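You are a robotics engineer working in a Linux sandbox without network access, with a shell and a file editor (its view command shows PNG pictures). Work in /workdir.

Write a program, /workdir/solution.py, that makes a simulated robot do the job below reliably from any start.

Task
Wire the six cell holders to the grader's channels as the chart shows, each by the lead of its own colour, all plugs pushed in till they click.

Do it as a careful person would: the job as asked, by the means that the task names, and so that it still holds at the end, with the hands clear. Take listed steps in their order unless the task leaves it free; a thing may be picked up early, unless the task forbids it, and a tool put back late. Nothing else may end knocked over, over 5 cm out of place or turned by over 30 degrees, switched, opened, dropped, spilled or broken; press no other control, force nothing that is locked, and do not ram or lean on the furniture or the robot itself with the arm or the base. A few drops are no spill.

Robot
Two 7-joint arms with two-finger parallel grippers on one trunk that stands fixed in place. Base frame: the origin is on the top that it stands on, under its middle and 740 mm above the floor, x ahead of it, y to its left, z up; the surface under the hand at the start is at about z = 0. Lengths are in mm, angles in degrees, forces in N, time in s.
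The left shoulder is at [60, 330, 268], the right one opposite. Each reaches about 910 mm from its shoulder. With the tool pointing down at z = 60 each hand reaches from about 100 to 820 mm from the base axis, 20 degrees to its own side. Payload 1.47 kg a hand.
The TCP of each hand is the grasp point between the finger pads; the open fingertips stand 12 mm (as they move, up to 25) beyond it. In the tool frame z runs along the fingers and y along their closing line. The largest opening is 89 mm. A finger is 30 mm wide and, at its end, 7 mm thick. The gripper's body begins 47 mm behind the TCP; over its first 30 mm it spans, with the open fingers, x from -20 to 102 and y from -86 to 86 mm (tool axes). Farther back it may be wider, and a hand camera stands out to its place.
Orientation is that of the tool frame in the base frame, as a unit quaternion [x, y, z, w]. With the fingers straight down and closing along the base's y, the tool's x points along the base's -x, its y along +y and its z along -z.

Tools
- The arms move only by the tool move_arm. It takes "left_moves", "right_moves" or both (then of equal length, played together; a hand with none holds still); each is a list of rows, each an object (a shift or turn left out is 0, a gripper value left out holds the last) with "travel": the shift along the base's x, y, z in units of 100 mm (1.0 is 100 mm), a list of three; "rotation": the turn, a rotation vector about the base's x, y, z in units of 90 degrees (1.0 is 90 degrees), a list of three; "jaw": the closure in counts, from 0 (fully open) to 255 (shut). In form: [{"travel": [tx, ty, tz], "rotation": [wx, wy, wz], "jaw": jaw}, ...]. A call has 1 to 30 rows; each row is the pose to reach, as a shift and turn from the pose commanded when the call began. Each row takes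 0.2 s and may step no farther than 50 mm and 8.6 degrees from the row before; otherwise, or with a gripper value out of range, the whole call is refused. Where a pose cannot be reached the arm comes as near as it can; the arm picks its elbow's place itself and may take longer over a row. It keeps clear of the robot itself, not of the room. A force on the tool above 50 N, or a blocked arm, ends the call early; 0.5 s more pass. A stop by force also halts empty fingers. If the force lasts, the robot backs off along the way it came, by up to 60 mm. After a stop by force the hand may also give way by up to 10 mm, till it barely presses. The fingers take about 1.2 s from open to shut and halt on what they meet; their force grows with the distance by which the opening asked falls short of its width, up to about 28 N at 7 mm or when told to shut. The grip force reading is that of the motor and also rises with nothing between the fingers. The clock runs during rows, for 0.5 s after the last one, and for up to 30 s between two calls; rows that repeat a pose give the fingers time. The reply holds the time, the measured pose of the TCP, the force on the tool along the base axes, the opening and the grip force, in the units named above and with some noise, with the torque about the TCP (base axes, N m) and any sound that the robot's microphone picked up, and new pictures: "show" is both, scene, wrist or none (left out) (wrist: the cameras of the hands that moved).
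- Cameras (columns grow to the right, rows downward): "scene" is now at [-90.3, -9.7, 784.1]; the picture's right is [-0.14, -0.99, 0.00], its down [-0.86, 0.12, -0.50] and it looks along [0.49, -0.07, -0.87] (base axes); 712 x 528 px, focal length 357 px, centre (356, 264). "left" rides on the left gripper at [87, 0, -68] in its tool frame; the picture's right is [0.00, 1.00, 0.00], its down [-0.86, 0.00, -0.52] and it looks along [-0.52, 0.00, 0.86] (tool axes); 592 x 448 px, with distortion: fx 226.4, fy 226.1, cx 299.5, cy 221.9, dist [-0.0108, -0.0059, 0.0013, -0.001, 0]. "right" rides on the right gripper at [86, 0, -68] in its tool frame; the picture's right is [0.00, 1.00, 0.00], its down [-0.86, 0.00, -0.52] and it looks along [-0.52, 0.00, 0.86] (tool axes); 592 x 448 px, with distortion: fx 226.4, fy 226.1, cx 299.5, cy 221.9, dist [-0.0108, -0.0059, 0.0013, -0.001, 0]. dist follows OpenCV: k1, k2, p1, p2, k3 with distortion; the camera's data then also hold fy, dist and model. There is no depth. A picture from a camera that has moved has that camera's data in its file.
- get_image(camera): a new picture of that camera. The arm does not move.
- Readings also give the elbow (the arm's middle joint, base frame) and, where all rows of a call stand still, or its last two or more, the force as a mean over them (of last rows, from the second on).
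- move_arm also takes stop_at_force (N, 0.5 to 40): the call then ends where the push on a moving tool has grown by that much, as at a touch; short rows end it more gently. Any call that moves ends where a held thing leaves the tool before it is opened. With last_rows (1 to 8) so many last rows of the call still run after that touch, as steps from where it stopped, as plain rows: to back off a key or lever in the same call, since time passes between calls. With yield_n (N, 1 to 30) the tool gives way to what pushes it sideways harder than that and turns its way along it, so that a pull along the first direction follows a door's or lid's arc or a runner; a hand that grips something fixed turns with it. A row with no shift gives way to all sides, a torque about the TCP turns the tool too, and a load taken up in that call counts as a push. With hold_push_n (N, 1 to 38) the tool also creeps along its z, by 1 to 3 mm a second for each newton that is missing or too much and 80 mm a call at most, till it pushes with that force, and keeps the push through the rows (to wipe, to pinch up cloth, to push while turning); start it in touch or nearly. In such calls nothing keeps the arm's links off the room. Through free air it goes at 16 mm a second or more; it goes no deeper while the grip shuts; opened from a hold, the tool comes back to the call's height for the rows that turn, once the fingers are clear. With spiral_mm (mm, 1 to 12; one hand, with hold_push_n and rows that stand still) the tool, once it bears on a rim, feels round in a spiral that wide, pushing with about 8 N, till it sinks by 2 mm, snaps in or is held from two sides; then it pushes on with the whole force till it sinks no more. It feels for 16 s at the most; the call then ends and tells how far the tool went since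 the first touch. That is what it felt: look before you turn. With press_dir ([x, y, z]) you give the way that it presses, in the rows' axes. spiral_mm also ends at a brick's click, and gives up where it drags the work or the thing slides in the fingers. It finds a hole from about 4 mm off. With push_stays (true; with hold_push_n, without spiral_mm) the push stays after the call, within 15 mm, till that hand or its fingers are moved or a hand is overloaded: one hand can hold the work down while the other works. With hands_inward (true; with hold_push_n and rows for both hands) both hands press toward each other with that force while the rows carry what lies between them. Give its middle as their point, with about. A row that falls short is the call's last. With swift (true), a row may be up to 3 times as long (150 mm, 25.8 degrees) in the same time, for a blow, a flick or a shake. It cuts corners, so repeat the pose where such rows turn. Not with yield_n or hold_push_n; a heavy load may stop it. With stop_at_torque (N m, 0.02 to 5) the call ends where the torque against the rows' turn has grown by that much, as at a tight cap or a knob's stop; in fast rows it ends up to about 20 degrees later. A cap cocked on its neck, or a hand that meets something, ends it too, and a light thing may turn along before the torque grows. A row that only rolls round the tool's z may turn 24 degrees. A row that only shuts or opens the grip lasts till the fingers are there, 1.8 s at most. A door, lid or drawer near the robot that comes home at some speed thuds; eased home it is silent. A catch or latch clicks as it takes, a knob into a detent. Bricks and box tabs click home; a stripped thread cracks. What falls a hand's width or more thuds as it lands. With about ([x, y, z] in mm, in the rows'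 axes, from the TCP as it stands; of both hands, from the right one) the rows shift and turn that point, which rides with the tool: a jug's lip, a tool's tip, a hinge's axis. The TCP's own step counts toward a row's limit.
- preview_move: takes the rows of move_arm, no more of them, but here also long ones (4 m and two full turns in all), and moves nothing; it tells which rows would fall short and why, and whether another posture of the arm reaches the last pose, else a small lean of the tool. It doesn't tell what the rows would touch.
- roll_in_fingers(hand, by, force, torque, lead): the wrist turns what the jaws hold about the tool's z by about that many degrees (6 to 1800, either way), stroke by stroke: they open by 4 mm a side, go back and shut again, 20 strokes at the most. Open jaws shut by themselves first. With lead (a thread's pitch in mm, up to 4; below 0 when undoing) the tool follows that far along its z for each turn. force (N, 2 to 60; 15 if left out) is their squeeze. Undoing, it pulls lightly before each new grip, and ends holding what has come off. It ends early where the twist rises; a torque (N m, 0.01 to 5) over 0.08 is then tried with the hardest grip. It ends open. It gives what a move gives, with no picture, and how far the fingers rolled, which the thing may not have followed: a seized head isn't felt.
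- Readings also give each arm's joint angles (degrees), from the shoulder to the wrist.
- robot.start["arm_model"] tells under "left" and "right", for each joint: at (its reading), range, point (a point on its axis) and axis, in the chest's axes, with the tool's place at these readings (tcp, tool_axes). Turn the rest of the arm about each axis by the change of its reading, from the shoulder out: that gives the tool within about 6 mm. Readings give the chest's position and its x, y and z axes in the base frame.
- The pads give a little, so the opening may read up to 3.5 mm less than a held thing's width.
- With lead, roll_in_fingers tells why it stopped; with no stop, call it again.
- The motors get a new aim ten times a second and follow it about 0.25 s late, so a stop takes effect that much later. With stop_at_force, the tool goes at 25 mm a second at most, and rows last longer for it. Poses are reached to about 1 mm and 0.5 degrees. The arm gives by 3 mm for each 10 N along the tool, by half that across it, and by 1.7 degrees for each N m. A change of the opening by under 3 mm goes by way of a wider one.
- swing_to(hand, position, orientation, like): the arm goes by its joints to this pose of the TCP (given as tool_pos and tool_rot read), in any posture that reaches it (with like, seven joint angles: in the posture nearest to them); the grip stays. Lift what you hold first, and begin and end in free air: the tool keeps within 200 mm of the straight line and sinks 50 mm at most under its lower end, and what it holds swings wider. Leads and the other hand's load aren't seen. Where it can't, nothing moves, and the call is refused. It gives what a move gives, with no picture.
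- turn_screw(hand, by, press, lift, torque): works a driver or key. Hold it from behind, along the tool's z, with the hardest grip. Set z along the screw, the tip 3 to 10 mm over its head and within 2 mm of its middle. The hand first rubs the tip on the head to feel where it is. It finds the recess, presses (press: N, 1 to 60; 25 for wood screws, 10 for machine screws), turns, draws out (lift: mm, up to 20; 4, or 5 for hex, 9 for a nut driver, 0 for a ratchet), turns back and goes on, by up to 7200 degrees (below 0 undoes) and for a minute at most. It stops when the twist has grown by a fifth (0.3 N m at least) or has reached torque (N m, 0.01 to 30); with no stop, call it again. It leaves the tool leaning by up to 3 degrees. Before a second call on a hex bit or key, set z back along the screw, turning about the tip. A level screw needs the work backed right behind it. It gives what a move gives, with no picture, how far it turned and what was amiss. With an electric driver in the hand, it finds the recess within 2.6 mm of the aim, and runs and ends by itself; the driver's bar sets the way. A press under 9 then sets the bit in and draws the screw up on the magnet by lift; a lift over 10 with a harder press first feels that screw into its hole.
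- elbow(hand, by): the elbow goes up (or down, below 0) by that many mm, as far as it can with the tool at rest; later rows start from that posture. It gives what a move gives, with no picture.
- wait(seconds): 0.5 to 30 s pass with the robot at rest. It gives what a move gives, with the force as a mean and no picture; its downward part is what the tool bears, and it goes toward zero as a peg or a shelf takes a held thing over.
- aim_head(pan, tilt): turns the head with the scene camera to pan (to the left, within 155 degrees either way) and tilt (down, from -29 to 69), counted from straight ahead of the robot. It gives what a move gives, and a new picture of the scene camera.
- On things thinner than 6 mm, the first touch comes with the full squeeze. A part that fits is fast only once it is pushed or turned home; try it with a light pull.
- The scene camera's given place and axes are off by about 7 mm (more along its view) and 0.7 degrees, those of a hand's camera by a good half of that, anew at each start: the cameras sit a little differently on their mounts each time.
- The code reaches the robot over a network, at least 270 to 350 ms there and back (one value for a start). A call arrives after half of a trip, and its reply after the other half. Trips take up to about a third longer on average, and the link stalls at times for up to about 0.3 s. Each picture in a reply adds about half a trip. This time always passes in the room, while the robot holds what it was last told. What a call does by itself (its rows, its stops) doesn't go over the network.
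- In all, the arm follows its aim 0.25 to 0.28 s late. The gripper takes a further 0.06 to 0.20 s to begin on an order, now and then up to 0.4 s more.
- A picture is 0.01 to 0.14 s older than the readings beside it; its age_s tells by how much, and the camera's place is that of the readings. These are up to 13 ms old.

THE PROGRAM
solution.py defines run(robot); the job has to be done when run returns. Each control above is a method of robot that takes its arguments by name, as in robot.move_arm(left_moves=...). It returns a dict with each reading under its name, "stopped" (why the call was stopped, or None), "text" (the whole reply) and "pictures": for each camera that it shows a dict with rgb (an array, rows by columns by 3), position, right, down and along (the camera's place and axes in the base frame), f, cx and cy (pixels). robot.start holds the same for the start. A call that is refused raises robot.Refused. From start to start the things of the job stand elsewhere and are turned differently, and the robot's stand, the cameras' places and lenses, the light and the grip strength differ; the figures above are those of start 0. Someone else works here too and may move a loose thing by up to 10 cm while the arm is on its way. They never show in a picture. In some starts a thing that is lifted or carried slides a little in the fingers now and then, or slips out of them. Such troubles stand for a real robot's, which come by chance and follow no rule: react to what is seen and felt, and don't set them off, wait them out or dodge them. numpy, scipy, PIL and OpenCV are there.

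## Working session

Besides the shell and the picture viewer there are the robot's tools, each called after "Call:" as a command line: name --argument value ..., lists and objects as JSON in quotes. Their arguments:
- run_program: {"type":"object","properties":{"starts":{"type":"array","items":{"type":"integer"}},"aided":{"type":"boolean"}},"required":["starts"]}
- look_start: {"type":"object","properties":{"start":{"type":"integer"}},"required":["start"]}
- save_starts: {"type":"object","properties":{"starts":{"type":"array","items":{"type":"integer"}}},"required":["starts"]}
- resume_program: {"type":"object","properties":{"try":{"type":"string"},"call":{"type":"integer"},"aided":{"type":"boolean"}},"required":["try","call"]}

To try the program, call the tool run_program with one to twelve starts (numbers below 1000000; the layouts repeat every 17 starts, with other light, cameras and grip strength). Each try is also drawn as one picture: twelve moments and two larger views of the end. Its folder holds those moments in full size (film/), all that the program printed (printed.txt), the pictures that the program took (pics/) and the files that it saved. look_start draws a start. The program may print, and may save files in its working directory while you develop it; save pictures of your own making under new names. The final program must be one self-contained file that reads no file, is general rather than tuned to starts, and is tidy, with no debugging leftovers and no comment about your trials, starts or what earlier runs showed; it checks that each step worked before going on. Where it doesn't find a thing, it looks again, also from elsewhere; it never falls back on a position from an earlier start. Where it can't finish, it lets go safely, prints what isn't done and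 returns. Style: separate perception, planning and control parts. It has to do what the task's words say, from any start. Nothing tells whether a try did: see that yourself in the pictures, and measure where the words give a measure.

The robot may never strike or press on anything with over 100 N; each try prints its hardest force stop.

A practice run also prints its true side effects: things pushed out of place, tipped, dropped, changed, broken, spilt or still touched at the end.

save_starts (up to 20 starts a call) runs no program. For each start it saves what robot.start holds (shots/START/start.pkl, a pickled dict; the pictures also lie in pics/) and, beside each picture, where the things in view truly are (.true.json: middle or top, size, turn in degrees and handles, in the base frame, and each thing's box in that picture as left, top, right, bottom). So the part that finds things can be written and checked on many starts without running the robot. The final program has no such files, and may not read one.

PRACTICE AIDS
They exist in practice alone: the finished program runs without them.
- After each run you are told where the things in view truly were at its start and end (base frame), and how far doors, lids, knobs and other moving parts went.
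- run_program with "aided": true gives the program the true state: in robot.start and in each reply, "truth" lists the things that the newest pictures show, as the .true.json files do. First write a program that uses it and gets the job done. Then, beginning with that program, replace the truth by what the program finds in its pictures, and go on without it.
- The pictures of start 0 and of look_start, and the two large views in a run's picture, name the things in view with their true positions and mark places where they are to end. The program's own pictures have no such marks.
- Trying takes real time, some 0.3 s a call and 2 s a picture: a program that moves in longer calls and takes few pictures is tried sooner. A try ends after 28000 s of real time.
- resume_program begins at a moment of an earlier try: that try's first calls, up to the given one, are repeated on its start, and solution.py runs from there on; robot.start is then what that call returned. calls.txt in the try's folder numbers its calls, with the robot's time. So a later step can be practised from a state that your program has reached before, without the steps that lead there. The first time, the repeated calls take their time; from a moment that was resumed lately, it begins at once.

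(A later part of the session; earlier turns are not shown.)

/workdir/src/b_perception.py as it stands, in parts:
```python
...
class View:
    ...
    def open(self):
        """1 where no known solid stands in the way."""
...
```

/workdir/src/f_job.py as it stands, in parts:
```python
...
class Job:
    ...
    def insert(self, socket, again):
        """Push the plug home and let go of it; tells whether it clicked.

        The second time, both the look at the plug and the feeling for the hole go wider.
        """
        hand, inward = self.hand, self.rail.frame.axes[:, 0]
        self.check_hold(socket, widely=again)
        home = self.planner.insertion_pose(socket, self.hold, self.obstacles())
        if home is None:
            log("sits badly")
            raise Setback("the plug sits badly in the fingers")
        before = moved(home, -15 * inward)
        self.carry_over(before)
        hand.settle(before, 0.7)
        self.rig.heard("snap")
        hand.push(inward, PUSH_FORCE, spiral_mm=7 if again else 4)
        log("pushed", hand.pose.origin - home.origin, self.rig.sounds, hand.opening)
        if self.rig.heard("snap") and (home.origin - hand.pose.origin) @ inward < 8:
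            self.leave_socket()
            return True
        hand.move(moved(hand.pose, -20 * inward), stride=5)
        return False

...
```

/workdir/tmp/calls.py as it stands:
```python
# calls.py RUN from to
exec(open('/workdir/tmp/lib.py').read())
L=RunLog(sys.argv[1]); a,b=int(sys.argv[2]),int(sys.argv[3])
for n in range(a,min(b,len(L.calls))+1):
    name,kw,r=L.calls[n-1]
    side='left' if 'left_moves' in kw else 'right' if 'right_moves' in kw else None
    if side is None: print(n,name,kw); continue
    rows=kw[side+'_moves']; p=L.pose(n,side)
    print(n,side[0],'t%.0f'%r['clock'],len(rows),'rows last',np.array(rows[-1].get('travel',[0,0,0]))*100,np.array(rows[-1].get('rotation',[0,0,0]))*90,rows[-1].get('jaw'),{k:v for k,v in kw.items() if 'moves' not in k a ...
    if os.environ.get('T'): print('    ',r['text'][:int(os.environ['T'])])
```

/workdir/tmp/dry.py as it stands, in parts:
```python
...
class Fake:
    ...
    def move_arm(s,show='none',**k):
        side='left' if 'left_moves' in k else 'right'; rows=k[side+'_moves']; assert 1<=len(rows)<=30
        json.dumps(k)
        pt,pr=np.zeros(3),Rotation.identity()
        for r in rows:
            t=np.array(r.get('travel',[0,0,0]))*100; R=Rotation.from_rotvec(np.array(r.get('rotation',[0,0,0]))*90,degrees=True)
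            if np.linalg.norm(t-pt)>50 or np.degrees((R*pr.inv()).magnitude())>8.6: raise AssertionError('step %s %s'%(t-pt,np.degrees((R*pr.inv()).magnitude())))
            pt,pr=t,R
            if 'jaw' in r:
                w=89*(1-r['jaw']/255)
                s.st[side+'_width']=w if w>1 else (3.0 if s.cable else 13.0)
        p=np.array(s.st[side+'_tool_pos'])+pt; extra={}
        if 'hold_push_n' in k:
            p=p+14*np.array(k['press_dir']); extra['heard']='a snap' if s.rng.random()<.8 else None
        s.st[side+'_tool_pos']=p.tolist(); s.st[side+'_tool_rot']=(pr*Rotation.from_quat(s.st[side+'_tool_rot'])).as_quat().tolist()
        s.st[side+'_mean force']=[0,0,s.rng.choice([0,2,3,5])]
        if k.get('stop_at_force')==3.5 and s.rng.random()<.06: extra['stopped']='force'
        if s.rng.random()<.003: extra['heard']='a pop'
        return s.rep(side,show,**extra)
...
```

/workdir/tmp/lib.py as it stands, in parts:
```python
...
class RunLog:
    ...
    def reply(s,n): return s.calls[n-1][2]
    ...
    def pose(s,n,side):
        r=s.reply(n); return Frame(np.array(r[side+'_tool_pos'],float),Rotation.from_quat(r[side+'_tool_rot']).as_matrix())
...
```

```bash
cd /workdir; grep -h "pressed\|shed" runs/025_*/log.txt | cut -c1-120 | head -70; cat tmp/t53.py | head -20; grep -c "^\[[0-9]*\] task" runs/025_*/log.txt | head -0; python tmp/rounds.py 025 | grep -v start72 | grep -o "!![a-z ]*\|NOCLICK\|sits badly" | sort | uniq -c | sort -rn
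```

```text
[34] pushed [ 0.9 -0.2 -0.7] ['snap'] 13.1
[54] pushed [ 0.8  0.1 -0.7] ['snap'] 12.8
[84] pushed [ 1.2  0.5 -0.8] ['snap'] 13.1
[124] pushed [ 0.  -0.3 -0.2] ['snap'] 12.5
[145] pushed [ 1.1 -0.1  0. ] ['snap'] 13.0
[164] pushed [ 1.  -1.3  1.2] ['snap'] 13.8
[186] pushed [1.2 0.2 0.3] ['snap'] 13.2
[207] pushed [ 2.6 -0.1  2.1] ['snap'] 12.9
[228] pushed [ 1.5  0.3 -0.6] ['snap'] 12.9
[267] pushed [1.3 0.4 1.3] ['snap'] 17.9
[301] pushed [ 3.6  0.7 -2.3] ['snap'] 14.9
[357] pushed [ 1.7  0.1 -0.4] ['snap'] 12.7
[377] pushed [0.7 0.2 0.8] ['snap'] 12.9
[33] pushed [ 0.6 -0.2  0.2] ['snap'] 12.9
[52] pushed [-1.9 -0.4 -2.8] ['snap'] 12.6
[71] pushed [0.5 0.1 0.1] ['snap'] 13.3
[91] pushed [ 0.7 -0.1  0.9] ['snap'] 12.9
[114] pushed [ 0.7 -0.6 -0.4] ['snap'] 13.5
[156] pushed [2.2 1.8 1.3] ['snap'] 13.7
[175] pushed [0.2 0.1 0. ] ['snap'] 12.8
[195] pushed [-0.7 -0.6 -0.9] ['snap'] 13.2
[223] pushed [-0.2  0.3 -0.2] ['snap'] 12.9
[246] pushed [-0.4  0.  -0.7] ['snap'] 12.7
[290] pushed [-0.1  0.1  0.7] ['snap'] 13.0
[312] pushed [ 1.2 -0.3  2.8] ['snap'] 12.9
[36] pushed [ 0.4 -0.1  0.1] ['snap'] 12.8
[58] pushed [ 0.5 -1.1  2.3] ['snap'] 13.6
[93] pushed [ 0.1 -0.   0.2] ['snap'] 12.6
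[112] pushed [ 2.9 -0.4  3.8] ['snap'] 12.9
[141] pushed [ 0.7 -0.3  1. ] ['snap'] 12.6
[173] pushed [ 1.4 -0.3  1.3] ['snap'] 12.6
[200] pushed [ 0.4 -0.2  0. ] ['snap'] 12.6
[220] pushed [ 0.5 -0.6  0.6] ['snap'] 12.8
[245] pushed [ 0.3  0.  -1.2] ['snap'] 12.7
[269] pushed [-1.2  0.1  1.1] ['snap'] 13.1
[290] pushed [-0.4  0.2  1. ] ['snap'] 13.2
[318] pushed [-1.1 -1.4  7.1] [] 13.0
[327] pushed [0.1 0.4 0.3] ['snap'] 13.0
[349] pushed [-0.2  0.4  0.5] ['snap'] 13.2
[360] pressed 1 0.0 13.2 [ 1.1 -0.6 -0.2] []
[369] pressed 2 0.0 13.3 [ 1.  -0.4 -0.8] []
[381] pressed 3 0.0 13.4 [ 1.7 -0.2  0.9] []
[384] shed [379.2 -47.1  59.5] [-2.8, -1.3, 0.5]
[388] shed [379.1 -45.8  63.6] [-4.3, -1.1, 1.6]
[399] pressed 4 0.0 13.3 [ 0.5 -0.3 -0.4] []
[408] pressed 5 0.0 13.3 [ 1.4 -0.  -0.5] []
[416] pressed 6 0.0 12.8 [ 1.1 -0.1 -0. ] []
[424] pressed 7 0.0 13.1 [ 0.6 -0.2 -1.1] []
[433] pressed 8 0.0 13.1 [ 0.6 -0.6 -0.8] []
[443] pressed 9 0.0 12.8 [ 0.3 -0.3  0.1] []
[452] pressed 10 0.0 12.9 [ 0.8 -0.4 -0.9] []
[461] pressed 11 0.0 12.9 [ 0.9 -0.3  0.5] []
[38] pushed [ 1.6 -0.6 -1.3] ['snap'] 12.9
[58] pushed [ 1.  -0.4 -1.2] ['snap'] 12.6
[79] pushed [-0.8 -0.2  0.5] ['snap'] 13.5
[101] pushed [ 0.  -0.5  0.2] ['snap'] 13.0
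[121] pushed [ 0.5 -0.6 -0.1] ['snap'] 13.3
[143] pushed [ 1.3 -0.6  1. ] ['snap'] 12.8
[166] pushed [ 0.9 -1.3  0.1] ['snap'] 13.1
[188] pushed [ 2.1 -0.4  3. ] ['snap'] 12.7
[210] pushed [ 0.5  0.3 -0.4] ['snap'] 12.8
[231] pushed [-0.6 -0.3 -0.9] ['snap'] 12.9
[254] pushed [ 0.7 -1.  -0.8] ['snap'] 12.9
[277] pushed [-0.6  0.1  1.3] ['snap'] 17.6
[38] pushed [-0.6  0.2  0.3] ['snap'] 13.5
[61] pushed [-0.3  1.1 -1.7] ['snap'] 13.0
[82] pushed [0.7 0.7 0.1] ['snap'] 13.0
[101] pushed [1.3 0.7 0.3] ['snap'] 13.1
[122] pushed [1.6 0.8 1.9] ['snap'] 12.6
[144] pushed [0.8 0.4 1.2] ['snap'] 13.2
exec(open('/workdir/tmp/lib.py').read())
import re
for d in sys.argv[1:]:
    L=RunLog(d); L.calib(); hist={}
    for n in range(1,len(L.calls)+1):
        r=L.reply(n)
        if not r.get('pictures'): continue
        for t in r.get('truth',[]):
            if t['name'].endswith('plug'):
                p=L.rail.frame.to_local(t['centre']); i=np.abs(SOCKET_Y-p[1]).argmin()
                if p[0]>-24 and abs(p[2])<3 and abs(p[1]-SOCKET_Y[i])<3:
                    h=hist.setdefault(int(i),[]); v=round(float(p[0]),1)
                    if not h or abs(h[-1][1]-v)>.5: h.append((n,v))
    gaps={int(t.split()[1]):t.split()[2] for n,t in L.lines('gap')}
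    print(d)
    for i in sorted(hist): print('  ',i,hist[i],'seen gap',gaps.get(i))
     15 NOCLICK
     10 !!cables lie about the plug
      5 !!the plug has no room
      4 sits badly
      4 !!the plug is no longer there
      4 !!the lead is caught
      4 !!something is under the fingers
      3 !!the plug slipped out
      2 !!the lead is caught swing
      2 !!the lead is caught 
      2 !!the fingers did not close on the plug alone
      2 !!the cables do not give way swing
      2 !!the cable does not lie free there
      1 !!the plug is no longer there swing
      1 !!the left arm cannot get there swing
      1 !!the left arm cannot get there
      1 !!the fingers did not close on the cable alone
```

```bash
cd /workdir; grep "\] pressed\|\] shed\|not pressed" runs/025_*/log.txt | sed 's/runs.025_start//; s/.log.txt//' | cut -c1-100; python tmp/calls.py 025_start55 376 394 | cut -c1-200; python tmp/t53.py 025_start55 025_start67 025_start52 | cut -c1-170
```

```text
55:[360] pressed 1 0.0 13.2 [ 1.1 -0.6 -0.2] []
55:[369] pressed 2 0.0 13.3 [ 1.  -0.4 -0.8] []
55:[381] pressed 3 0.0 13.4 [ 1.7 -0.2  0.9] []
55:[384] shed [379.2 -47.1  59.5] [-2.8, -1.3, 0.5]
55:[388] shed [379.1 -45.8  63.6] [-4.3, -1.1, 1.6]
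55:[399] pressed 4 0.0 13.3 [ 0.5 -0.3 -0.4] []
55:[408] pressed 5 0.0 13.3 [ 1.4 -0.  -0.5] []
55:[416] pressed 6 0.0 12.8 [ 1.1 -0.1 -0. ] []
55:[424] pressed 7 0.0 13.1 [ 0.6 -0.2 -1.1] []
55:[433] pressed 8 0.0 13.1 [ 0.6 -0.6 -0.8] []
55:[443] pressed 9 0.0 12.8 [ 0.3 -0.3  0.1] []
55:[452] pressed 10 0.0 12.9 [ 0.8 -0.4 -0.9] []
55:[461] pressed 11 0.0 12.9 [ 0.9 -0.3  0.5] []
72:[634] shed [ 256.3 -178.7  102.3] [2.3, 1.4, -1.8]
72:[638] shed [ 255.8 -177.1  103.1] [3.3, 1.6, -2.4]
72:[695] pressed 1 0.0 0.0 [ 0.1  0.2 -0.2] [', , , thud']
72:[706] pressed 3 0.0 0.1 [0.  0.1 0.3] [', , , thud']
72:[714] pressed 8 0.0 0.0 [-0.7 -0.1 -0. ] [', , , thud']
376 r t1246 2 rows last [ -0.   -0.1 -33.9] [ 0.1 -0.1 -0. ] None {'stop_at_force': 11.0} -> [374.3 -48.7  71.4] [-0.  -0.2 -0.1] w 28.1 F [0.2, -0.1, -0.1]   
377 r t1247 1 rows last [-0.1  0.5  0.3] [ 0.  -0.1  0. ] None {} -> [374.5 -47.6  71.4] [-0.  -0.2 -0.1] w 28.1 F [0.3, -0.4, -0.4]   
378 r t1248 1 rows last [-0.2  0.1  0.3] [ 0.  -0.1  0. ] None {} -> [373.5 -47.5  72.6] [ 0.   0.3 -0.1] w 28.1 F [-0.2, -0.3, -1.2]   
379 r t1250 7 rows last [  0.1   0.1 -16.1] [0.  0.1 0. ] None {'stop_at_force': 6} -> [373.7 -47.1  57.2] [ 0.   0.3 -0.2] w 28.1 F [0.3, 0.5, 0.0]   
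380 r t1252 1 rows last [0 0 0] [0 0 0] 255 {} -> [373.9 -47.5  57.2] [-0.1  0.3  0.3] w 13.4 F [0.4, -1.4, 0.7]   
381 r t1256 15 rows last [0 0 0] [0 0 0] None {'hold_push_n': 20.0} -> [375.6 -47.3  57.2] [ 0.3 -0.8 -0.5] w 13.4 F [-20.5, -4.5, 11.4]   
382 r t1258 1 rows last [0 0 0] [0 0 0] 175 {} -> [375.5 -47.3  57.3] [ 0.2 -0.8 -0.5] w 28.1 F [-0.1, 0.8, 0.2]   
383 r t1259 2 rows last [-6.1 -0.   6.1] [-0.  -0.  -0.1] None {'stop_at_force': 3.5} -> [379.1 -46.9  59.4] [ 0.  -0.2  0. ] w 28.1 F [-2.9, 0.8, -0.7]  stopped in row 2 (right hand): the force on th
384 r t1260 3 rows last [ 0.   0.  70.6] [0. 0. 0.] None {'stop_at_force': 3.5} -> [379.2 -47.1  59.5] [-0.  -0.2 -0.1] w 28.1 F [-2.8, -1.3, 0.5]  stopped in row 1 (right hand): the force on the tool
385 r t1262 4 rows last [0 0 0] [0 0 0] None {} -> [379.2 -47.3  59.5] [-0.  -0.2 -0.1] w 28.1 F [-5.3, 0.8, -0.3]   
386 r t1264 1 rows last [0 0 0] [0 0 0] 152 {} -> [379.2 -47.4  59.4] [-0.  -0.1  0. ] w 36.1 F [-1.3, -0.5, -0.1]   
387 r t1264 1 rows last [-0.1  0.3 -0.1] [ 0.1  0.  -0. ] None {'stop_at_force': 5.5} -> [379.1 -46.8  59.4] [-0.  -0.2 -0.1] w 36.1 F [-1.8, -0.3, -0.5]   
388 r t1266 3 rows last [ 0.   0.1 70.6] [-0.1  0.   0. ] None {'stop_at_force': 3.5} -> [379.1 -45.8  63.6] [ 0.  -0.   0.1] w 36.1 F [-4.3, -1.1, 1.6]  stopped in row 1 (right hand): the force on th
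389 r t1268 4 rows last [0 0 0] [0 0 0] None {} -> [379.1 -45.8  63.6] [ 0.  -0.   0.1] w 36.1 F [-4.3, -0.3, 2.9]   
390 r t1269 1 rows last [0 0 0] [0 0 0] 129 {} -> [379.1 -45.8  63.7] [ 0. -0.  0.] w 44.0 F [-1.0, -0.5, -0.5]   
391 r t1270 1 rows last [ 0.  -1.  -2.1] [-0.2  0.2  0. ] None {'stop_at_force': 5.5} -> [379.1 -45.9  63.3] [ 0. -0.  0.] w 44.0 F [-1.7, -0.7, 0.5]  stopped in row 1 (right hand): the force on the t
392 r t1274 3 rows last [ 0.   0.  66.7] [0. 0. 0.] None {'stop_at_force': 3.5} -> [380.5 -46.7 129.5] [-0. -0.  0.] w 44.0 F [0.5, -0.4, -0.4]   
393 r t1275 3 rows last [ -5.7 -44.1 -23.5] [0.  0.  0.1] 175 {} -> [374.7 -91.3 106.7] [-0.1 -0.1  0.1] w 28.0 F [0.2, -0.1, 0.1]   
394 r t1277 2 rows last [ -0.3   0.3 -34.1] [-0.  -0.   0.1] None {'stop_at_force': 11.0} -> [374.8 -89.8  71.5] [-0.  -0.1  0. ] w 28.0 F [0.7, -0.3, 0.4]   
025_start55
   0 [(467, -14.0)] seen gap -0.75
   1 [(62, -14.0), (310, -15.0), (467, -14.0)] seen gap -0.75
   2 [(294, -14.1)] seen gap -1.0
   3 [(41, -15.2), (467, -14.2)] seen gap -0.75
   4 [(331, -14.2)] seen gap -0.25
   5 [(224, -14.3)] seen gap -0.5
   6 [(273, -14.3)] seen gap -0.5
   7 [(97, -15.4), (469, -14.4)] seen gap -0.75
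   9 [(250, -15.5), (469, -14.5)] seen gap -0.75
   10 [(117, -14.6)] seen gap -1.0
   11 [(467, -14.6)] seen gap -1.0
025_start67
   0 [(94, -13.2)] seen gap -1.0
   1 [(136, -14.2)] seen gap -0.75
   2 [(414, -14.1)] seen gap -1.25
   3 [(115, -13.1)] seen gap -1.25
   4 [(38, -14.1)] seen gap -0.25
   5 [(201, -14.1)] seen gap -0.5
   6 [(308, -14.1)] seen gap -0.5
   7 [(246, -14.1)] seen gap -0.75
   9 [(225, -14.1)] seen gap -1.0
   10 [(287, -13.0)] seen gap -1.25
025_start52
   0 [(96, -14.5)] seen gap 0.25
   1 [(161, -14.5)] seen gap 0.5
   2 [(317, -16.4)] seen gap 1.5
   3 [(118, -15.4)] seen gap 1.0
   4 [(75, -15.4)] seen gap 0.75
   5 [(180, -15.4)] seen gap 0.75
   6 [(294, -15.4)] seen gap 0.5
   7 [(37, -14.4)] seen gap 0.0
   9 [(200, -15.4)] seen gap 0.0
   10 [(57, -15.4)] seen gap 0.25
```

```bash
cd /workdir; cat > tmp/t65.py <<'E'
exec(open('/workdir/tmp/lib.py').read())
for d in sys.argv[1:]:
    L=RunLog(d)
    for n,(name,kw,r) in enumerate(L.calls,1):
        if 'hold_push_n' in kw:
            side='left' if 'left_moves' in kw else 'right'
            P=[L.pose(k,side).origin for k in range(n-1,n+4)]
            rows=L.calls[n+1][1].get(side+'_moves')
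            print(d[4:],n,side[0],'sp' if 'spiral_mm' in kw else '  ','push',P[1]-P[0],'F',r[side+'_force'],'open',P[2]-P[1],'asked',np.array(rows[-1].get('travel',[0,0,0]))*100,'went',P[3]-P[2],L.reply(n+2)[side+'_force'],'next',P[4]-P[3])
E
python tmp/t65.py 025_start55 025_start52 | cut -c1-200; python - <<'E'
exec(open('/workdir/tmp/lib.py').read())
L=RunLog('025_start55')
for n in (369,381,382,383,349): print(n,L.reply(n)['text'][:700],'\n')
E
```

```text
start55 36 r sp push [16.2  0.1  0.1] F [-2.2, -0.3, 0.3] open [0.1 0.  0. ] asked [-5.9 -0.   6. ] went [-5.8  0.2  5.7] [-1.4, -0.5, 0.6] next [-0.4  0.9 67.5]
start55 58 l sp push [16.  -1.1  2.4] F [-1.1, -1.5, -1.0] open [0.1 0.  0. ] asked [-5.9 -0.   6. ] went [-6.5  0.7  5.8] [-0.1, 0.3, -0.6] next [-1.3  0.7 66.1]
start55 93 r sp push [15.2  0.3 -0.5] F [-0.7, 0.2, 0.4] open [0. 0. 0.] asked [-6. -0.  6.] went [-6.1  0.4  6.4] [-0.4, 0.1, 0.0] next [-0.8 -1.6 68.4]
start55 112 r sp push [18.1  0.   4. ] F [-1.6, -0.1, 0.3] open [ 0.   0.  -0.1] asked [-6.  -0.   5.9] went [-6.2  0.4  6. ] [0.0, -0.4, 0.5] next [-1.1  0.  66. ]
start55 141 r sp push [15.   0.1  1.6] F [-0.7, -0.2, 0.6] open [ 0.   0.  -0.1] asked [-6.  -0.   5.9] went [-6.   0.3  5.5] [-0.4, 0.1, 0.3] next [-0.3  1.1 67.8]
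start55 173 r sp push [16.5  0.3  1.4] F [-0.8, 0.2, -0.1] open [0.1 0.  0. ] asked [-5.9 -0.   6. ] went [-5.2 -0.8  5.9] [-0.4, 0.8, 0.4] next [ 0.3 -0.2 66.2]
start55 200 r sp push [15.6  0.4  0.1] F [-2.1, 0.5, 0.7] open [0.1 0.  0. ] asked [-5.9 -0.   6. ] went [-6.6  0.5  5.8] [-0.9, -0.6, -0.3] next [ 0.9 -0.1 69.3]
start55 220 l sp push [15.5 -0.8  0.3] F [-1.2, 0.7, -0.6] open [0. 0. 0.] asked [-6. -0.  6.] went [-5.5 -0.2  5.6] [-0.7, -0.8, -0.3] next [ 0.4  0.2 65.9]
start55 245 r sp push [16.   0.2 -1.1] F [-1.1, -0.8, -0.4] open [0. 0. 0.] asked [-6. -0.  6.] went [-6.5 -0.5  6.3] [-1.3, 0.4, 1.0] next [ 0.2 -0.4 63.4]
start55 269 r sp push [13.5  0.   1.2] F [-0.7, 0.5, 0.1] open [0. 0. 0.] asked [-6. -0.  6.] went [-5.9 -0.4  5.9] [-0.2, -0.2, -0.2] next [-0.4  1.  68. ]
start55 290 r sp push [14.6  0.3  0.6] F [-1.0, 0.3, 0.5] open [0. 0. 0.] asked [-6. -0.  6.] went [-5.8 -0.6  5.7] [-0.1, 0.1, -0.5] next [ 1.2 -0.7 68. ]
start55 318 r sp push [13.9 -0.9  7.8] F [-1.4, -0.6, 0.8] open [-20.4   0.6  -0.1] asked [-0.3  0.4 37. ] went [-1.5 -0.1 37.9] [0.3, -0.2, 1.0] next [-64.3   0.4  -0.1]
start55 327 r sp push [14.4 -0.3  0.8] F [-1.4, -0.3, 0.8] open [ 0.   0.  -0.1] asked [-6.  -0.   5.9] went [-5.5  0.5  5.9] [0.5, -0.4, -0.1] next [-0.2 -0.5 62.9]
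start55 349 r sp push [15.5 -1.   0.8] F [-0.8, -1.2, 1.1] open [ 0.   0.  -0.1] asked [-6.  -0.   5.9] went [-5.6  0.2  5.9] [0.7, -0.9, 0.2] next [ 0.4  0.3 64.6]
start55 360 l    push [ 1.1 -0.1  0.2] F [-19.1, -0.3, 8.4] open [-0.1  0.   0. ] asked [-6.1 -0.   6. ] went [ 3.9 -0.3  5.6] [0.5, 0.2, 0.4] next [ 0.4  0.8 67.9]
start55 369 l    push [ 0.7 -0.1  0. ] F [-20.0, 3.8, 6.9] open [ 0.  -0.1  0.1] asked [-6.  -0.1  6.1] went [ 4.6 -0.2  6.5] [0.0, 0.4, -0.6] next [-1.1 -0.2 69.1]
start55 381 r    push [1.7 0.2 0. ] F [-20.5, -4.5, 11.4] open [-0.1  0.   0.1] asked [-6.1 -0.   6.1] went [3.6 0.4 2.1] [-2.9, 0.8, -0.7] next [ 0.1 -0.2  0.1]
start55 399 r    push [ 1.   0.  -0.4] F [-19.5, -0.7, 6.9] open [-0.1  0.  -0.1] asked [-6.1 -0.   5.9] went [ 2.8 -0.2  5.4] [0.0, 0.5, -0.2] next [ 0.9 -0.1 69.6]
start55 408 r    push [ 0.6  0.2 -0.2] F [-20.4, -1.4, 9.8] open [0. 0. 0.] asked [-6. -0.  6.] went [ 2.2 -0.7  6.1] [-0.2, 0.2, 0.0] next [ 0.1  0.  68. ]
start55 416 r    push [ 0.8 -0.1 -0.2] F [-20.4, -2.8, 10.9] open [-0.1  0.   0.1] asked [-6.1 -0.   6.1] went [2.1 0.6 6.5] [-0.8, -0.1, -0.2] next [ 0.1  0.6 67.6]
start55 424 r    push [ 0.8  0.3 -0.1] F [-19.7, -2.3, 12.2] open [-0.1 -0.1  0. ] asked [-6.1 -0.1  6. ] went [3.3 0.6 6.6] [-0.5, -0.6, -0.5] next [ 0.3 -0.3 68.8]
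start55 433 r    push [ 0.8 -0.1 -0.9] F [-20.3, 1.0, 11.0] open [-0.1  0.   0. ] asked [-6.1 -0.   6. ] went [ 4.6 -0.1  7.1] [-0.2, 0.0, -0.2] next [-2.6 -1.  68.2]
start55 443 r    push [ 0.7  0.3 -0.1] F [-20.2, -0.1, 14.0] open [-0.1 -0.1  0. ] asked [-6.1 -0.1  6. ] went [ 2.8 -0.6  5.5] [-0.1, -0.6, 1.2] next [ 0.3  1.4 70.8]
start55 452 r    push [ 0.4 -0.1 -0.1] F [-19.1, 0.3, 12.2] open [-0.1  0.   0. ] asked [-6.1 -0.   6. ] went [ 2.7 -0.1  6. ] [0.1, -1.2, 0.2] next [-0.6 -0.1 67.5]
start55 461 r    push [ 0.9  0.  -0.5] F [-20.6, -1.7, 8.2] open [0.  0.  0.1] asked [-6.  -0.   6.1] went [ 2.5 -0.2  6.7] [-1.3, -1.0, 1.1] next [-0.7 -0.6 66.2]
start52 33 r sp push [16.  -0.3  0.2] F [-2.2, -0.1, 0.8] open [0. 0. 0.] asked [-6.  0.  6.] went [-6.8 -0.3  6. ] [0.4, -0.1, 0.5] next [ 0.5  1.3 66.1]
start52 52 r sp push [12.8 -0.2 -2.3] F [-2.3, 0.0, 0.1] open [0.1 0.  0. ] asked [-5.9  0.   6. ] went [-5.9  0.6  5.6] [-0.5, 0.0, 0.5] next [-0.2 -0.2 63.5]
start52 71 r sp push [15.3  0.6  0.2] F [-1.1, -0.2, 0.5] open [ 0.   0.  -0.1] asked [-6.   0.   5.9] went [-6.2 -0.4  6.1] [0.4, 0.9, -0.7] next [ 0.3 -0.3 68.5]
start52 91 l sp push [16.  -0.2  0.6] F [-0.9, -0.2, 0.5] open [ 0.   0.  -0.1] asked [-6.   0.   5.9] went [-6.  -0.3  5.8] [0.2, -0.2, -0.1] next [ 0.4  0.2 68.3]
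start52 114 l sp push [15.3 -0.3 -1. ] F [-1.4, 0.7, 0.2] open [ 0.  -0.1  0. ] asked [-6.  -0.1  6. ] went [-6.1 -0.1  5.9] [0.7, 0.8, -1.0] next [ 0.4  0.  67.7]
start52 156 r sp push [17.9  1.6  1.7] F [-0.2, -1.3, -0.2] open [0.1 0.  0. ] asked [-5.9  0.   6. ] went [-6.2  0.2  5.9] [-0.2, -0.2, 0.3] next [-0.5  0.  60.6]
start52 175 r sp push [14.9  0.2  0.3] F [-2.0, -0.5, 0.5] open [0.1 0.  0. ] asked [-5.9  0.   6. ] went [-5.6 -0.4  6. ] [0.6, -0.2, 0.4] next [ 0.6  0.  66.3]
start52 195 r sp push [14.5 -0.2 -1. ] F [-0.7, 0.2, -0.2] open [0.1 0.  0. ] asked [-5.9  0.   6. ] went [-6.2 -0.6  6. ] [-0.5, -0.6, -0.2] next [ 0.  -0.2 61.9]
start52 223 r sp push [15.  -0.5  0.1] F [-2.7, 1.1, 0.5] open [0.1 0.  0. ] asked [-5.9  0.   6. ] went [-6.1  0.1  5.8] [0.3, 0.2, -0.7] next [ 0.1 -0.3 62.8]
start52 246 r sp push [15.  -0.5 -1.1] F [-1.0, -0.4, -1.0] open [0. 0. 0.] asked [-6.  0.  6.] went [-6.8  0.5  5.8] [-0.5, -0.2, 0.3] next [ 0.4  0.8 66.9]
start52 290 r sp push [14.9  0.3  0.1] F [-1.3, 0.1, -0.2] open [0. 0. 0.] asked [-6.  0.  6.] went [-6.   0.4  5.7] [0.2, 1.1, -0.7] next [ 0.3  0.3 66.9]
start52 312 l sp push [15.8 -0.2  2.9] F [-2.0, -0.4, -0.1] open [0.  0.1 0. ] asked [-6.   0.1  6. ] went [-6.   0.4  6.2] [0.2, 0.1, -0.3] next [ 0.  -0.1 62.1]
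369 clock: 1230.1
left_tool_pos: [374.5, 25.0, 55.5]
left_tool_rot: [0.003, 1.0, 0.002, -0.006]
left_force: [-20.0, 3.8, 6.9]
left_mean force: [-18.66, 3.66, 7.42]
left_ft_torque: [0.07, 0.14, 0.14]
left_width: 13.3
left_finger_force: 28.0
left_joint angles: [48.1, 11.6, -4.0, 134.6, 2.0, 34.5, -137.9]
left_elbow: [136.5, 250.3, 544.1]
right_tool_pos: [289.5, -471.5, 320.2]
right_tool_rot: [0.5, 0.866, -0.002, 0.001]
right_force: [0.2, 0.3, -1.1]
right_mean force: [0.15, -0.05, 0.01]
right_ft_torque: [-0.03, -0.02, -0.02]
right_width: 28.1
right_finger_force: 0.1
right_joint angles: [20.5, -52.9, -31.8, 135.3, -25.2, 92.8, -121.3]
right_elbow: [-124.3, -426.4, 481.1]
left joints allow a turn abo 

381 clock: 1255.9
left_tool_pos: [290.5, 469.7, 320.1]
left_tool_rot: [-0.499, 0.866, -0.004, -0.001]
left_force: [-0.2, 0.7, 0.6]
left_mean force: [0.08, -0.03, -0.15]
left_ft_torque: [0.01, 0.0, 0.05]
left_width: 28.1
left_finger_force: 0.1
left_joint angles: [11.3, -49.0, -27.4, 135.8, -19.9, 89.7, -127.4]
left_elbow: [-121.9, 392.3, 495.1]
right_tool_pos: [375.6, -47.3, 57.2]
right_tool_rot: [-0.003, 1.0, -0.004, -0.007]
right_force: [-20.5, -4.5, 11.4]
right_mean force: [-18.63, -4.44, 10.54]
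right_ft_torque: [-0.13, 0.25, -0.15]
right_width: 13.4
right_finger_force: 28.0
right_joint angles: [59.5, 9.6, -17.5, 137.5, 5.5, 34.3, -142.6]
right_elbow: [123.1, -255.5, 550.7]
right joints allow  

382 clock: 1257.7
left_tool_pos: [290.5, 469.6, 320.1]
left_tool_rot: [-0.499, 0.866, -0.004, -0.001]
left_force: [-1.2, 0.2, 0.7]
left_mean force: [-0.01, -0.05, -0.06]
left_ft_torque: [0.04, -0.02, 0.04]
left_width: 28.1
left_finger_force: 0.0
left_joint angles: [11.3, -49.0, -27.4, 135.9, -19.9, 89.7, -127.4]
left_elbow: [-121.9, 392.3, 495.1]
right_tool_pos: [375.5, -47.3, 57.3]
right_tool_rot: [-0.002, 1.0, -0.004, -0.007]
right_force: [-0.1, 0.8, 0.2]
right_mean force: [-0.1, -0.14, -0.01]
right_ft_torque: [-0.01, -0.04, 0.02]
right_width: 28.1
right_finger_force: 0.0
right_joint angles: [59.5, 9.6, -17.4, 137.5, 5.4, 34.4, -142.4]
right_elbow: [123.1, -255.5, 550.7]
right joints allow a t 

383 clock: 1259.1
left_tool_pos: [290.5, 469.7, 320.1]
left_tool_rot: [-0.499, 0.866, -0.004, -0.001]
left_force: [-0.7, -0.5, -0.5]
left_ft_torque: [-0.05, 0.02, -0.03]
left_width: 28.1
left_finger_force: 0.0
left_joint angles: [11.4, -49.0, -27.4, 135.8, -19.9, 89.7, -127.4]
left_elbow: [-121.9, 392.3, 495.1]
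right_tool_pos: [379.1, -46.9, 59.4]
right_tool_rot: [0.0, 1.0, 0.0, -0.002]
right_force: [-2.9, 0.8, -0.7]
right_ft_torque: [-0.04, -0.03, -0.05]
right_width: 28.1
right_finger_force: 0.1
right_joint angles: [59.2, 9.4, -17.3, 137.5, 5.2, 33.8, -142.4]
right_elbow: [120.4, -255.8, 549.0]
right joints allow a turn about the tool's z of: [360.0, -30.0]
chest position: [0.0, -0.0, 268.0]
ch 

349 clock: 1185.1
left_tool_pos: [290.1, 468.3, 318.3]
left_tool_rot: [-0.498, 0.867, 0.001, -0.003]
left_force: [-0.1, 0.2, 1.0]
left_mean force: [-0.19, 0.04, 0.0]
left_ft_torque: [0.01, -0.03, 0.01]
left_width: 88.6
left_finger_force: 0.1
left_joint angles: [9.8, -48.2, -26.2, 136.2, -19.3, 89.3, -128.3]
left_elbow: [-120.8, 386.9, 500.5]
right_tool_pos: [373.7, 163.9, 59.5]
right_tool_rot: [0.0, 1.0, -0.017, -0.024]
right_force: [-0.8, -1.2, 1.1]
right_mean force: [-7.56, -2.36, 1.38]
right_ft_torque: [0.01, 0.02, 0.03]
right_width: 13.2
right_finger_force: 28.0
right_joint angles: [58.5, 35.6, -1.6, 95.3, 2.6, 52.3, -124.4]
right_elbow: [173.0, -146.9, 477.7]
right joints allow a turn about 
```

```bash
cd /workdir; wc -l src/*.py; cat src/a_model.py; cat src/e_control.py
```

```text
   180 src/a_model.py
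   301 src/b_perception.py
   357 src/c_plugs.py
   501 src/d_planning.py
   248 src/e_control.py
   525 src/f_job.py
  2112 total
"""Wire six cell holders to the channels of a cell grader, as its chart shows.

The parts: what is known of the things and the hands, perception, planning, control, the job.
Lengths are in mm, angles in degrees, forces in N; places are in the base frame unless named
otherwise.
"""
from collections import Counter
from contextlib import suppress
from dataclasses import dataclass, field, replace
from functools import cache, cached_property
from itertools import chain, combinations, cycle, permutations, product

import cv2
import numpy as np
from scipy.ndimage import maximum_filter1d
from scipy.optimize import least_squares, linear_sum_assignment
from scipy.spatial.transform import Rotation

# ======================================================================================
# The things and the hands
# ======================================================================================

UP = np.array([0.0, 0.0, 1.0])

# The colour of each lead as a multiple of the bench top's (red, green, blue).
TINTS = {
    "red": (1.33, 0.52, 0.60),
    "yellow": (1.58, 1.45, 0.57),
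    "green": (0.57, 1.12, 0.88),
    "blue": (0.55, 0.87, 1.85),
    "purple": (0.86, 0.58, 1.62),
    "white": (1.60, 1.68, 2.10),
}
COLOURS = tuple(TINTS)

# The rail's frame: origin in the middle of its row of sockets, x into them, y left, z up.
SOCKET_HEIGHT = 36.0
SOCKET_Y = np.array([318, 249, 180, 107.5, 64.5, 21.5, -21.5, -64.5, -107.5, -180, -249, -318])
HOLDERS = (0, 1, 2, 9, 10, 11)
CHANNELS = (3, 4, 5, 6, 7, 8)
RAIL_BOXES = (
    ((0, -138, -36), (105, 138, 45)),  # grader
    ((-1, -348, -36), (102, 348, 21)),  # holders
    ((-3, -382, -36), (110, 382, -30)),  # base plate
    ((110, -200, -36), (260, 200, 60)),  # the chart's stand
    ((145, -200, 60), (260, 200, 320)),  # chart
)
CHART_FOOT = np.array([155.0, 0.0, 49.0])
CHART_LEAN = 21.0

FULL_OPENING = 89.0
FINGERS_DOWN = np.diag([-1.0, 1.0, -1.0])


def turn(axis, degrees):
    return Rotation.from_euler(axis, degrees, degrees=True).as_matrix()


def wrapped(degrees):
    return (degrees + 180.0) % 360.0 - 180.0


def direction(heading):
    return turn("z", heading)[:, 0]


def heading_of(way):
    return float(np.degrees(np.arctan2(way[1], way[0])))


def corners(low, high):
    return np.array(list(product(*zip(low, high))), float)


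def ring(x, radius, count=12):
    angles = np.linspace(0, 2 * np.pi, count, endpoint=False)
    return np.c_[np.full(count, x), radius * np.cos(angles), radius * np.sin(angles)]


# A plug's frame: origin in the middle of its square body, x toward the pin.
BODY_HALF = np.array([14.0, 6.5, 6.5])
PIN_TIP, BOOT_END = 24.0, -24.0
PLUG_TOP = corners((-13.0, -5.7, 6.5), (13.0, 5.7, 6.5))[::2]
PLUG_BODY = np.concatenate([corners(-half, half) for half in BODY_HALF - 1.2 * (1 - np.eye(3))])
PLUG_BOOT = np.r_[ring(-14.0, 4.5), ring(BOOT_END, 3.0)]
PLUG_ROOM = corners((-15, -8, -7.5), (15, 8, 8))
CABLE_RADIUS, CABLE_LENGTH = 1.8, 510.0
PLUG_TAIL = np.r_[ring(BOOT_END, CABLE_RADIUS), ring(-32.0, CABLE_RADIUS)]


@dataclass(frozen=True)
class Frame:
    origin: np.ndarray
    axes: np.ndarray

    def to_base(self, points):
        return self.origin + np.asarray(points, float) @ self.axes.T

    def to_local(self, points):
        return (np.asarray(points, float) - self.origin) @ self.axes

    def carrying(self, inner):
        return Frame(self.to_base(inner.origin), self.axes @ inner.axes)

    def holding(self, outer):
        return Frame(self.to_local(outer.origin), self.axes.T @ outer.axes)

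    @property
    def heading(self):
        return heading_of(self.axes[:, 0])

    @property
    def dip(self):
        return float(np.degrees(np.arcsin(-self.axes[2, 0])))


def level_frame(origin, heading):
    return Frame(np.asarray(origin, float), turn("z", heading))


def dipped_frame(origin, heading, dip):
    return Frame(np.asarray(origin, float), turn("z", heading) @ turn("y", dip))


def resting_height(dip):
    """Of a plug's middle above the bench, with its nose dipped so far."""
    outline = np.r_[corners(-BODY_HALF, BODY_HALF), PLUG_BOOT, ring(PIN_TIP, 1.7)]
    return -(outline @ turn("y", dip)[2]).min()


@dataclass
class Rail:
    """The grader and the holders on their base plate."""

    frame: Frame
    holder_colours: dict
    offsets: np.ndarray = field(default_factory=lambda: np.zeros((len(SOCKET_Y), 3)))

    def socket(self, index):
        place = np.array([0.0, SOCKET_Y[index], 0.0]) + self.offsets[index]
        return Frame(self.frame.to_base(place), self.frame.axes)

    def seated_plug(self, index):
        return Frame(self.socket(index).to_base([-BODY_HALF[0], 0, 0]), self.frame.axes)

    @property
    def bench_z(self):
        return self.frame.origin[2] - SOCKET_HEIGHT

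    def solids(self):
        return [self.frame.to_base(corners(*box)) for box in RAIL_BOXES]


def fingertip_depth(opening):
    """How far the fingertips stand beyond the TCP; the fingers swing on links."""
    return 24.6 - (opening / 2 - 7.0) ** 2 / 110.0


def hand_parts(opening):
    """The corners of the hand's convex parts in the tool frame."""
    pad, tip = opening / 2, fingertip_depth(opening)
    link = min(pad + 52, 86.0)
    finger = [
        corners((-15, pad, tip - 10), (15, pad + 7, tip)),
        corners((-15, pad, tip - 43), (15, pad + 14, tip - 10)),
        np.r_[corners((-17, pad, tip - 50), (17, pad + 16, tip - 40)),
              corners((-15, 10, -56), (15, 30, -54))],
        np.r_[corners((-9, pad + 5, tip - 52), (9, pad + 15, tip - 42)),
              corners((-9, link - 12, -52 - pad / 2), (9, link, -38 - pad / 2))],
    ]
    return finger + [part * [1, -1, 1] for part in finger] + [
        np.r_[corners((-21, -54, -49), (21, 54, -47)), corners((-38, -54, -150), (38, 54, -110))],
        corners((-58, -17, -123), (-33, 17, -80)),
    ]


CAMERA_HOUSING = corners((73, -17, -102), (112, 17, -62))
ARM_FOOT = ((-60, -60, -280), (60, 60, 60))  # about its shoulder
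HEAD_POST = ((-90, -55, 0), (50, 55, 800))



# ======================================================================================
# Control
# ======================================================================================

LIGHT_PULL = 3.5
SAFE_PULL = 5.5  # under what draws a plug from its socket


class Setback(Exception):
    """A step did not work; the job goes on from a new look at the bench."""


class Snag(Setback):
    """A cable holds back what the hand carries."""


class OutOfReach(Setback):
    """This arm cannot do the step, though the other one may."""


class GiveUp(Exception):
    """The job cannot go on."""


class Rig:
    """The robot, its newest readings and the sounds that have not been dealt with yet."""

    def __init__(self, robot):
        self.robot = robot
        self.readings = dict(robot.start)
        self.sounds = []
        self.hardest_tug = 0.0

    def call(self, control, **arguments):
        reply = getattr(self.robot, control)(**arguments)
        self.readings.update(reply)
        if reply.get("heard"):
            self.sounds.append(str(reply["heard"]))
        return reply

    def heard(self, sound):
        """Whether this sound has come since it was last asked for."""
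        others = [text.replace(sound, "") for text in self.sounds]
        came, self.sounds = others != self.sounds, [text for text in others if text]
        return came

    def arm(self, side):
        start = self.robot.start
        chest = Frame(np.array(start["chest position"]), np.array(start["chest axes"]).T)
        return Arm(side, chest.carrying(level_frame(start["arm_model"][side]["point"][0], 0)))


class Hand:
    """One arm with its gripper and camera."""

    def __init__(self, rig, side):
        self.rig, self.side = rig, side
        self.arm = rig.arm(side)
        self.mount = np.zeros(6)
        self.lag = np.zeros(6)  # of the measured state behind the commanded one
        self.gripping = False

    def reading(self, name):
        return self.rig.readings[f"{self.side}_{name}"]

    @property
    def pose(self):
        return Frame(np.array(self.reading("tool_pos"), float),
                     Rotation.from_quat(self.reading("tool_rot")).as_matrix())

    @property
    def opening(self):
        return float(self.reading("width"))

    def solids(self):
        return [self.pose.to_base(part) for part in hand_parts(self.opening)]

    def state(self, pose):
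        return np.r_[pose.origin, self.arm.angles(pose)]

    @property
    def commanded(self):
        state = self.state(self.pose) + self.lag
        return tool_pose(state[:3], *state[3:])

    def send(self, rows, goal=None, **options):
        """Play rows that end at a goal, or where they begin."""
        goal = goal or self.commanded
        reply = self.rig.call("move_arm", **{f"{self.side}_moves": rows}, **options)
        followed = not reply["stopped"] and self.miss(goal) < 6
        self.lag = 0.7 * followed * (self.state(goal) - self.state(self.pose))
        return reply

    def row(self, start, pose, opening):
        twist = Rotation.from_matrix(pose.axes @ start.axes.T).as_rotvec(degrees=True)
        row = {"travel": ((pose.origin - start.origin) / 100).tolist(),
               "rotation": (twist / 90).tolist()}
        if opening is not None:
            row["jaw"] = jaw_counts(opening)
        return row

    def steps(self, poses, stride):
        """Poses along straight lines through the given ones, each within a row of the last."""
        states = [self.state(pose) for pose in (self.commanded, *poses)]
        for start, end in zip(states, states[1:]):
            change = end - start
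            count = int(max(np.linalg.norm(change[:3]) / stride, np.abs(change[3:]).sum() / 7.0)) + 1
            for state in np.linspace(start, end, count + 1)[1:]:
                yield tool_pose(state[:3], *state[3:])

    def miss(self, pose):
        """The distance to a pose, counting a degree as three millimetres."""
        twist = Rotation.from_matrix(pose.axes @ self.pose.axes.T).magnitude()
        return max(np.linalg.norm(pose.origin - self.pose.origin), 3 * np.degrees(twist))

    def move(self, *poses, opening=None, stride=45.0, show="none", **options):
        """Go through the poses, till something stops the arm; returns the last reply."""
        steps = list(self.steps(poses, stride)) + [poses[-1]] * (show != "none")
        for batch in np.array_split(np.arange(len(steps)), len(steps) // 24 + 1):
            start, goal = self.commanded, steps[batch[-1]]
            reply = self.send([self.row(start, steps[i], opening) for i in batch], goal,
                              show=show if batch[-1] == len(steps) - 1 else "none", **options)
            if reply["stopped"] or self.miss(goal) > 6:
                break
        return reply

    def settle(self, pose, tolerance):
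        """Correct what the last move left over; tells whether the pose was reached."""
        for _ in range(2):
            if np.linalg.norm(pose.origin - self.pose.origin) < tolerance:
                break
            self.move(pose, stride=15.0)
        return self.miss(pose) < 3.5

    def way_to(self, pose, height):
        """The corners of a way to a pose that keeps at least at this height on its way across."""
        rise = [at_height(self.pose, height)] if self.pose.origin[2] < height - 5 else []
        over = [at_height(pose, height)] if pose.origin[2] < height - 5 else []
        return [*rise, *over, pose]

    def lift_off(self):
        """Leave the bench gently; if a cable comes along, give way and open wider to shed it."""
        for _ in range(3):
            if self.pose.origin[2] > CARRY_HEIGHT - 20:
                return
            start = self.pose
            if self.move(at_height(start, CRUISE_HEIGHT), stride=25, stop_at_force=LIGHT_PULL)["stopped"]:
                log("shed", self.pose.origin, self.reading("force"))
                self.pull()
                self.set_fingers(self.opening + 8)
                self.move(at_height(start, (start.origin[2] + self.pose.origin[2]) / 2), stride=3,
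                          stop_at_force=SAFE_PULL)

    def rise(self, height):
        """Go up; where the robot itself is in the way, slant toward the open middle."""
        if height > CARRY_HEIGHT:
            self.lift_off()
        middle = np.array([330.0, 100.0 * SIDES[self.side], 0.0])
        for slant in (0.0, 0.2, 0.4):
            if self.pose.origin[2] < height - 20:
                self.move(at_height(moved(self.pose, slant * (middle - self.pose.origin)), height),
                          stride=30)

    def travel(self, pose, height=CRUISE_HEIGHT, **options):
        """Go to a pose with empty fingers, which change their opening only once they are up."""
        for attempt in range(2):
            self.rise(height)
            if attempt:
                self.withdraw()
            reply = self.move(*self.way_to(pose, height), **options)
            if self.miss(pose) < 8:
                return reply
        raise OutOfReach(f"the {self.side} arm cannot get there")

    def withdraw(self):
        """Go to the ready pose. A shoulder may overhang the hand; then first get level away."""
        ready = ready_pose(self.side)
        for shift in ((0, 0, 0), (45, 0, 0), (30, -30, -10), (0, 45, -10)):
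            if self.miss(ready) > 8 and (self.pose.origin[0] < 300 or not any(shift)):
                inward = [1, -np.sign(self.pose.origin[1]), 1]
                self.move(moved(self.pose, np.multiply(shift, inward)))
                self.move(ready)
        self.swing_to(ready)

    def straighten(self):
        """High above the bench, bring the arm back to its usual posture if it has left that."""
        strayed = np.subtract(self.reading("joint angles"), self.arm.posture(self.pose))
        if self.pose.origin[2] > 230 and np.abs(strayed).max() > 55:
            self.swing_to(self.pose)

    def swing_to(self, pose):
        log("swing", self.pose.origin, np.array(self.reading("joint angles")))
        with suppress(self.rig.robot.Refused):
            self.rig.call("swing_to", hand=self.side, position=pose.origin.tolist(),
                          orientation=Rotation.from_matrix(pose.axes).as_quat().tolist(),
                          like=[float(angle) for angle in self.arm.posture(pose)])
        self.lag = np.zeros(6)

    def carry(self, pose):
        """Move slowly, and only creep while a cable pulls; tells whether the pose was reached."""
        pull = 0.0
        for _ in range(8):
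            if pull < 1.5:
                reply = self.move(pose, stride=25, stop_at_force=LIGHT_PULL)
            else:
                start, rest = self.state(self.pose), self.state(pose) - self.state(self.pose)
                state = start + rest * min(40 / self.miss(pose), 1)
                reply = self.move(tool_pose(state[:3], *state[3:]), stride=2,
                                  stop_at_force=max(SAFE_PULL - pull, 2))
            strained = reply["stopped"] or pull >= 1.5 or np.linalg.norm(self.reading("force")) > 2.5
            pull = self.pull() if strained else 0.0
            if pull > SAFE_PULL - 1.5:
                return False
            if self.miss(pose) < 5:
                return True
        return False

    def pull(self):
        """The mean force on the hand at rest."""
        self.send([{}] * 4)
        log("pull", self.reading("mean force"))
        pull = np.linalg.norm(self.reading("mean force"))
        self.rig.hardest_tug = max(self.rig.hardest_tug, pull)
        return pull

    def is_loaded(self, force):
        return np.linalg.norm(self.reading("force")) > force and self.pull() > force

    def picture_from(self, pose, **options):
        return self.travel(pose, show="wrist", **options)["pictures"].get(self.side) or self.picture()

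    def picture(self):
        return self.send([{}], show="wrist")["pictures"][self.side]

    def set_fingers(self, opening):
        self.send([{"jaw": jaw_counts(opening)}])
        self.gripping = opening == 0

    def push(self, way, force, **options):
        """Press along a way with a force."""
        self.send([{}] * 15, hold_push_n=force, press_dir=way.tolist(), **options)
        self.lag = np.zeros(6)


def jaw_counts(opening):
    return int(round(255 * (1 - opening / FULL_OPENING)))
```

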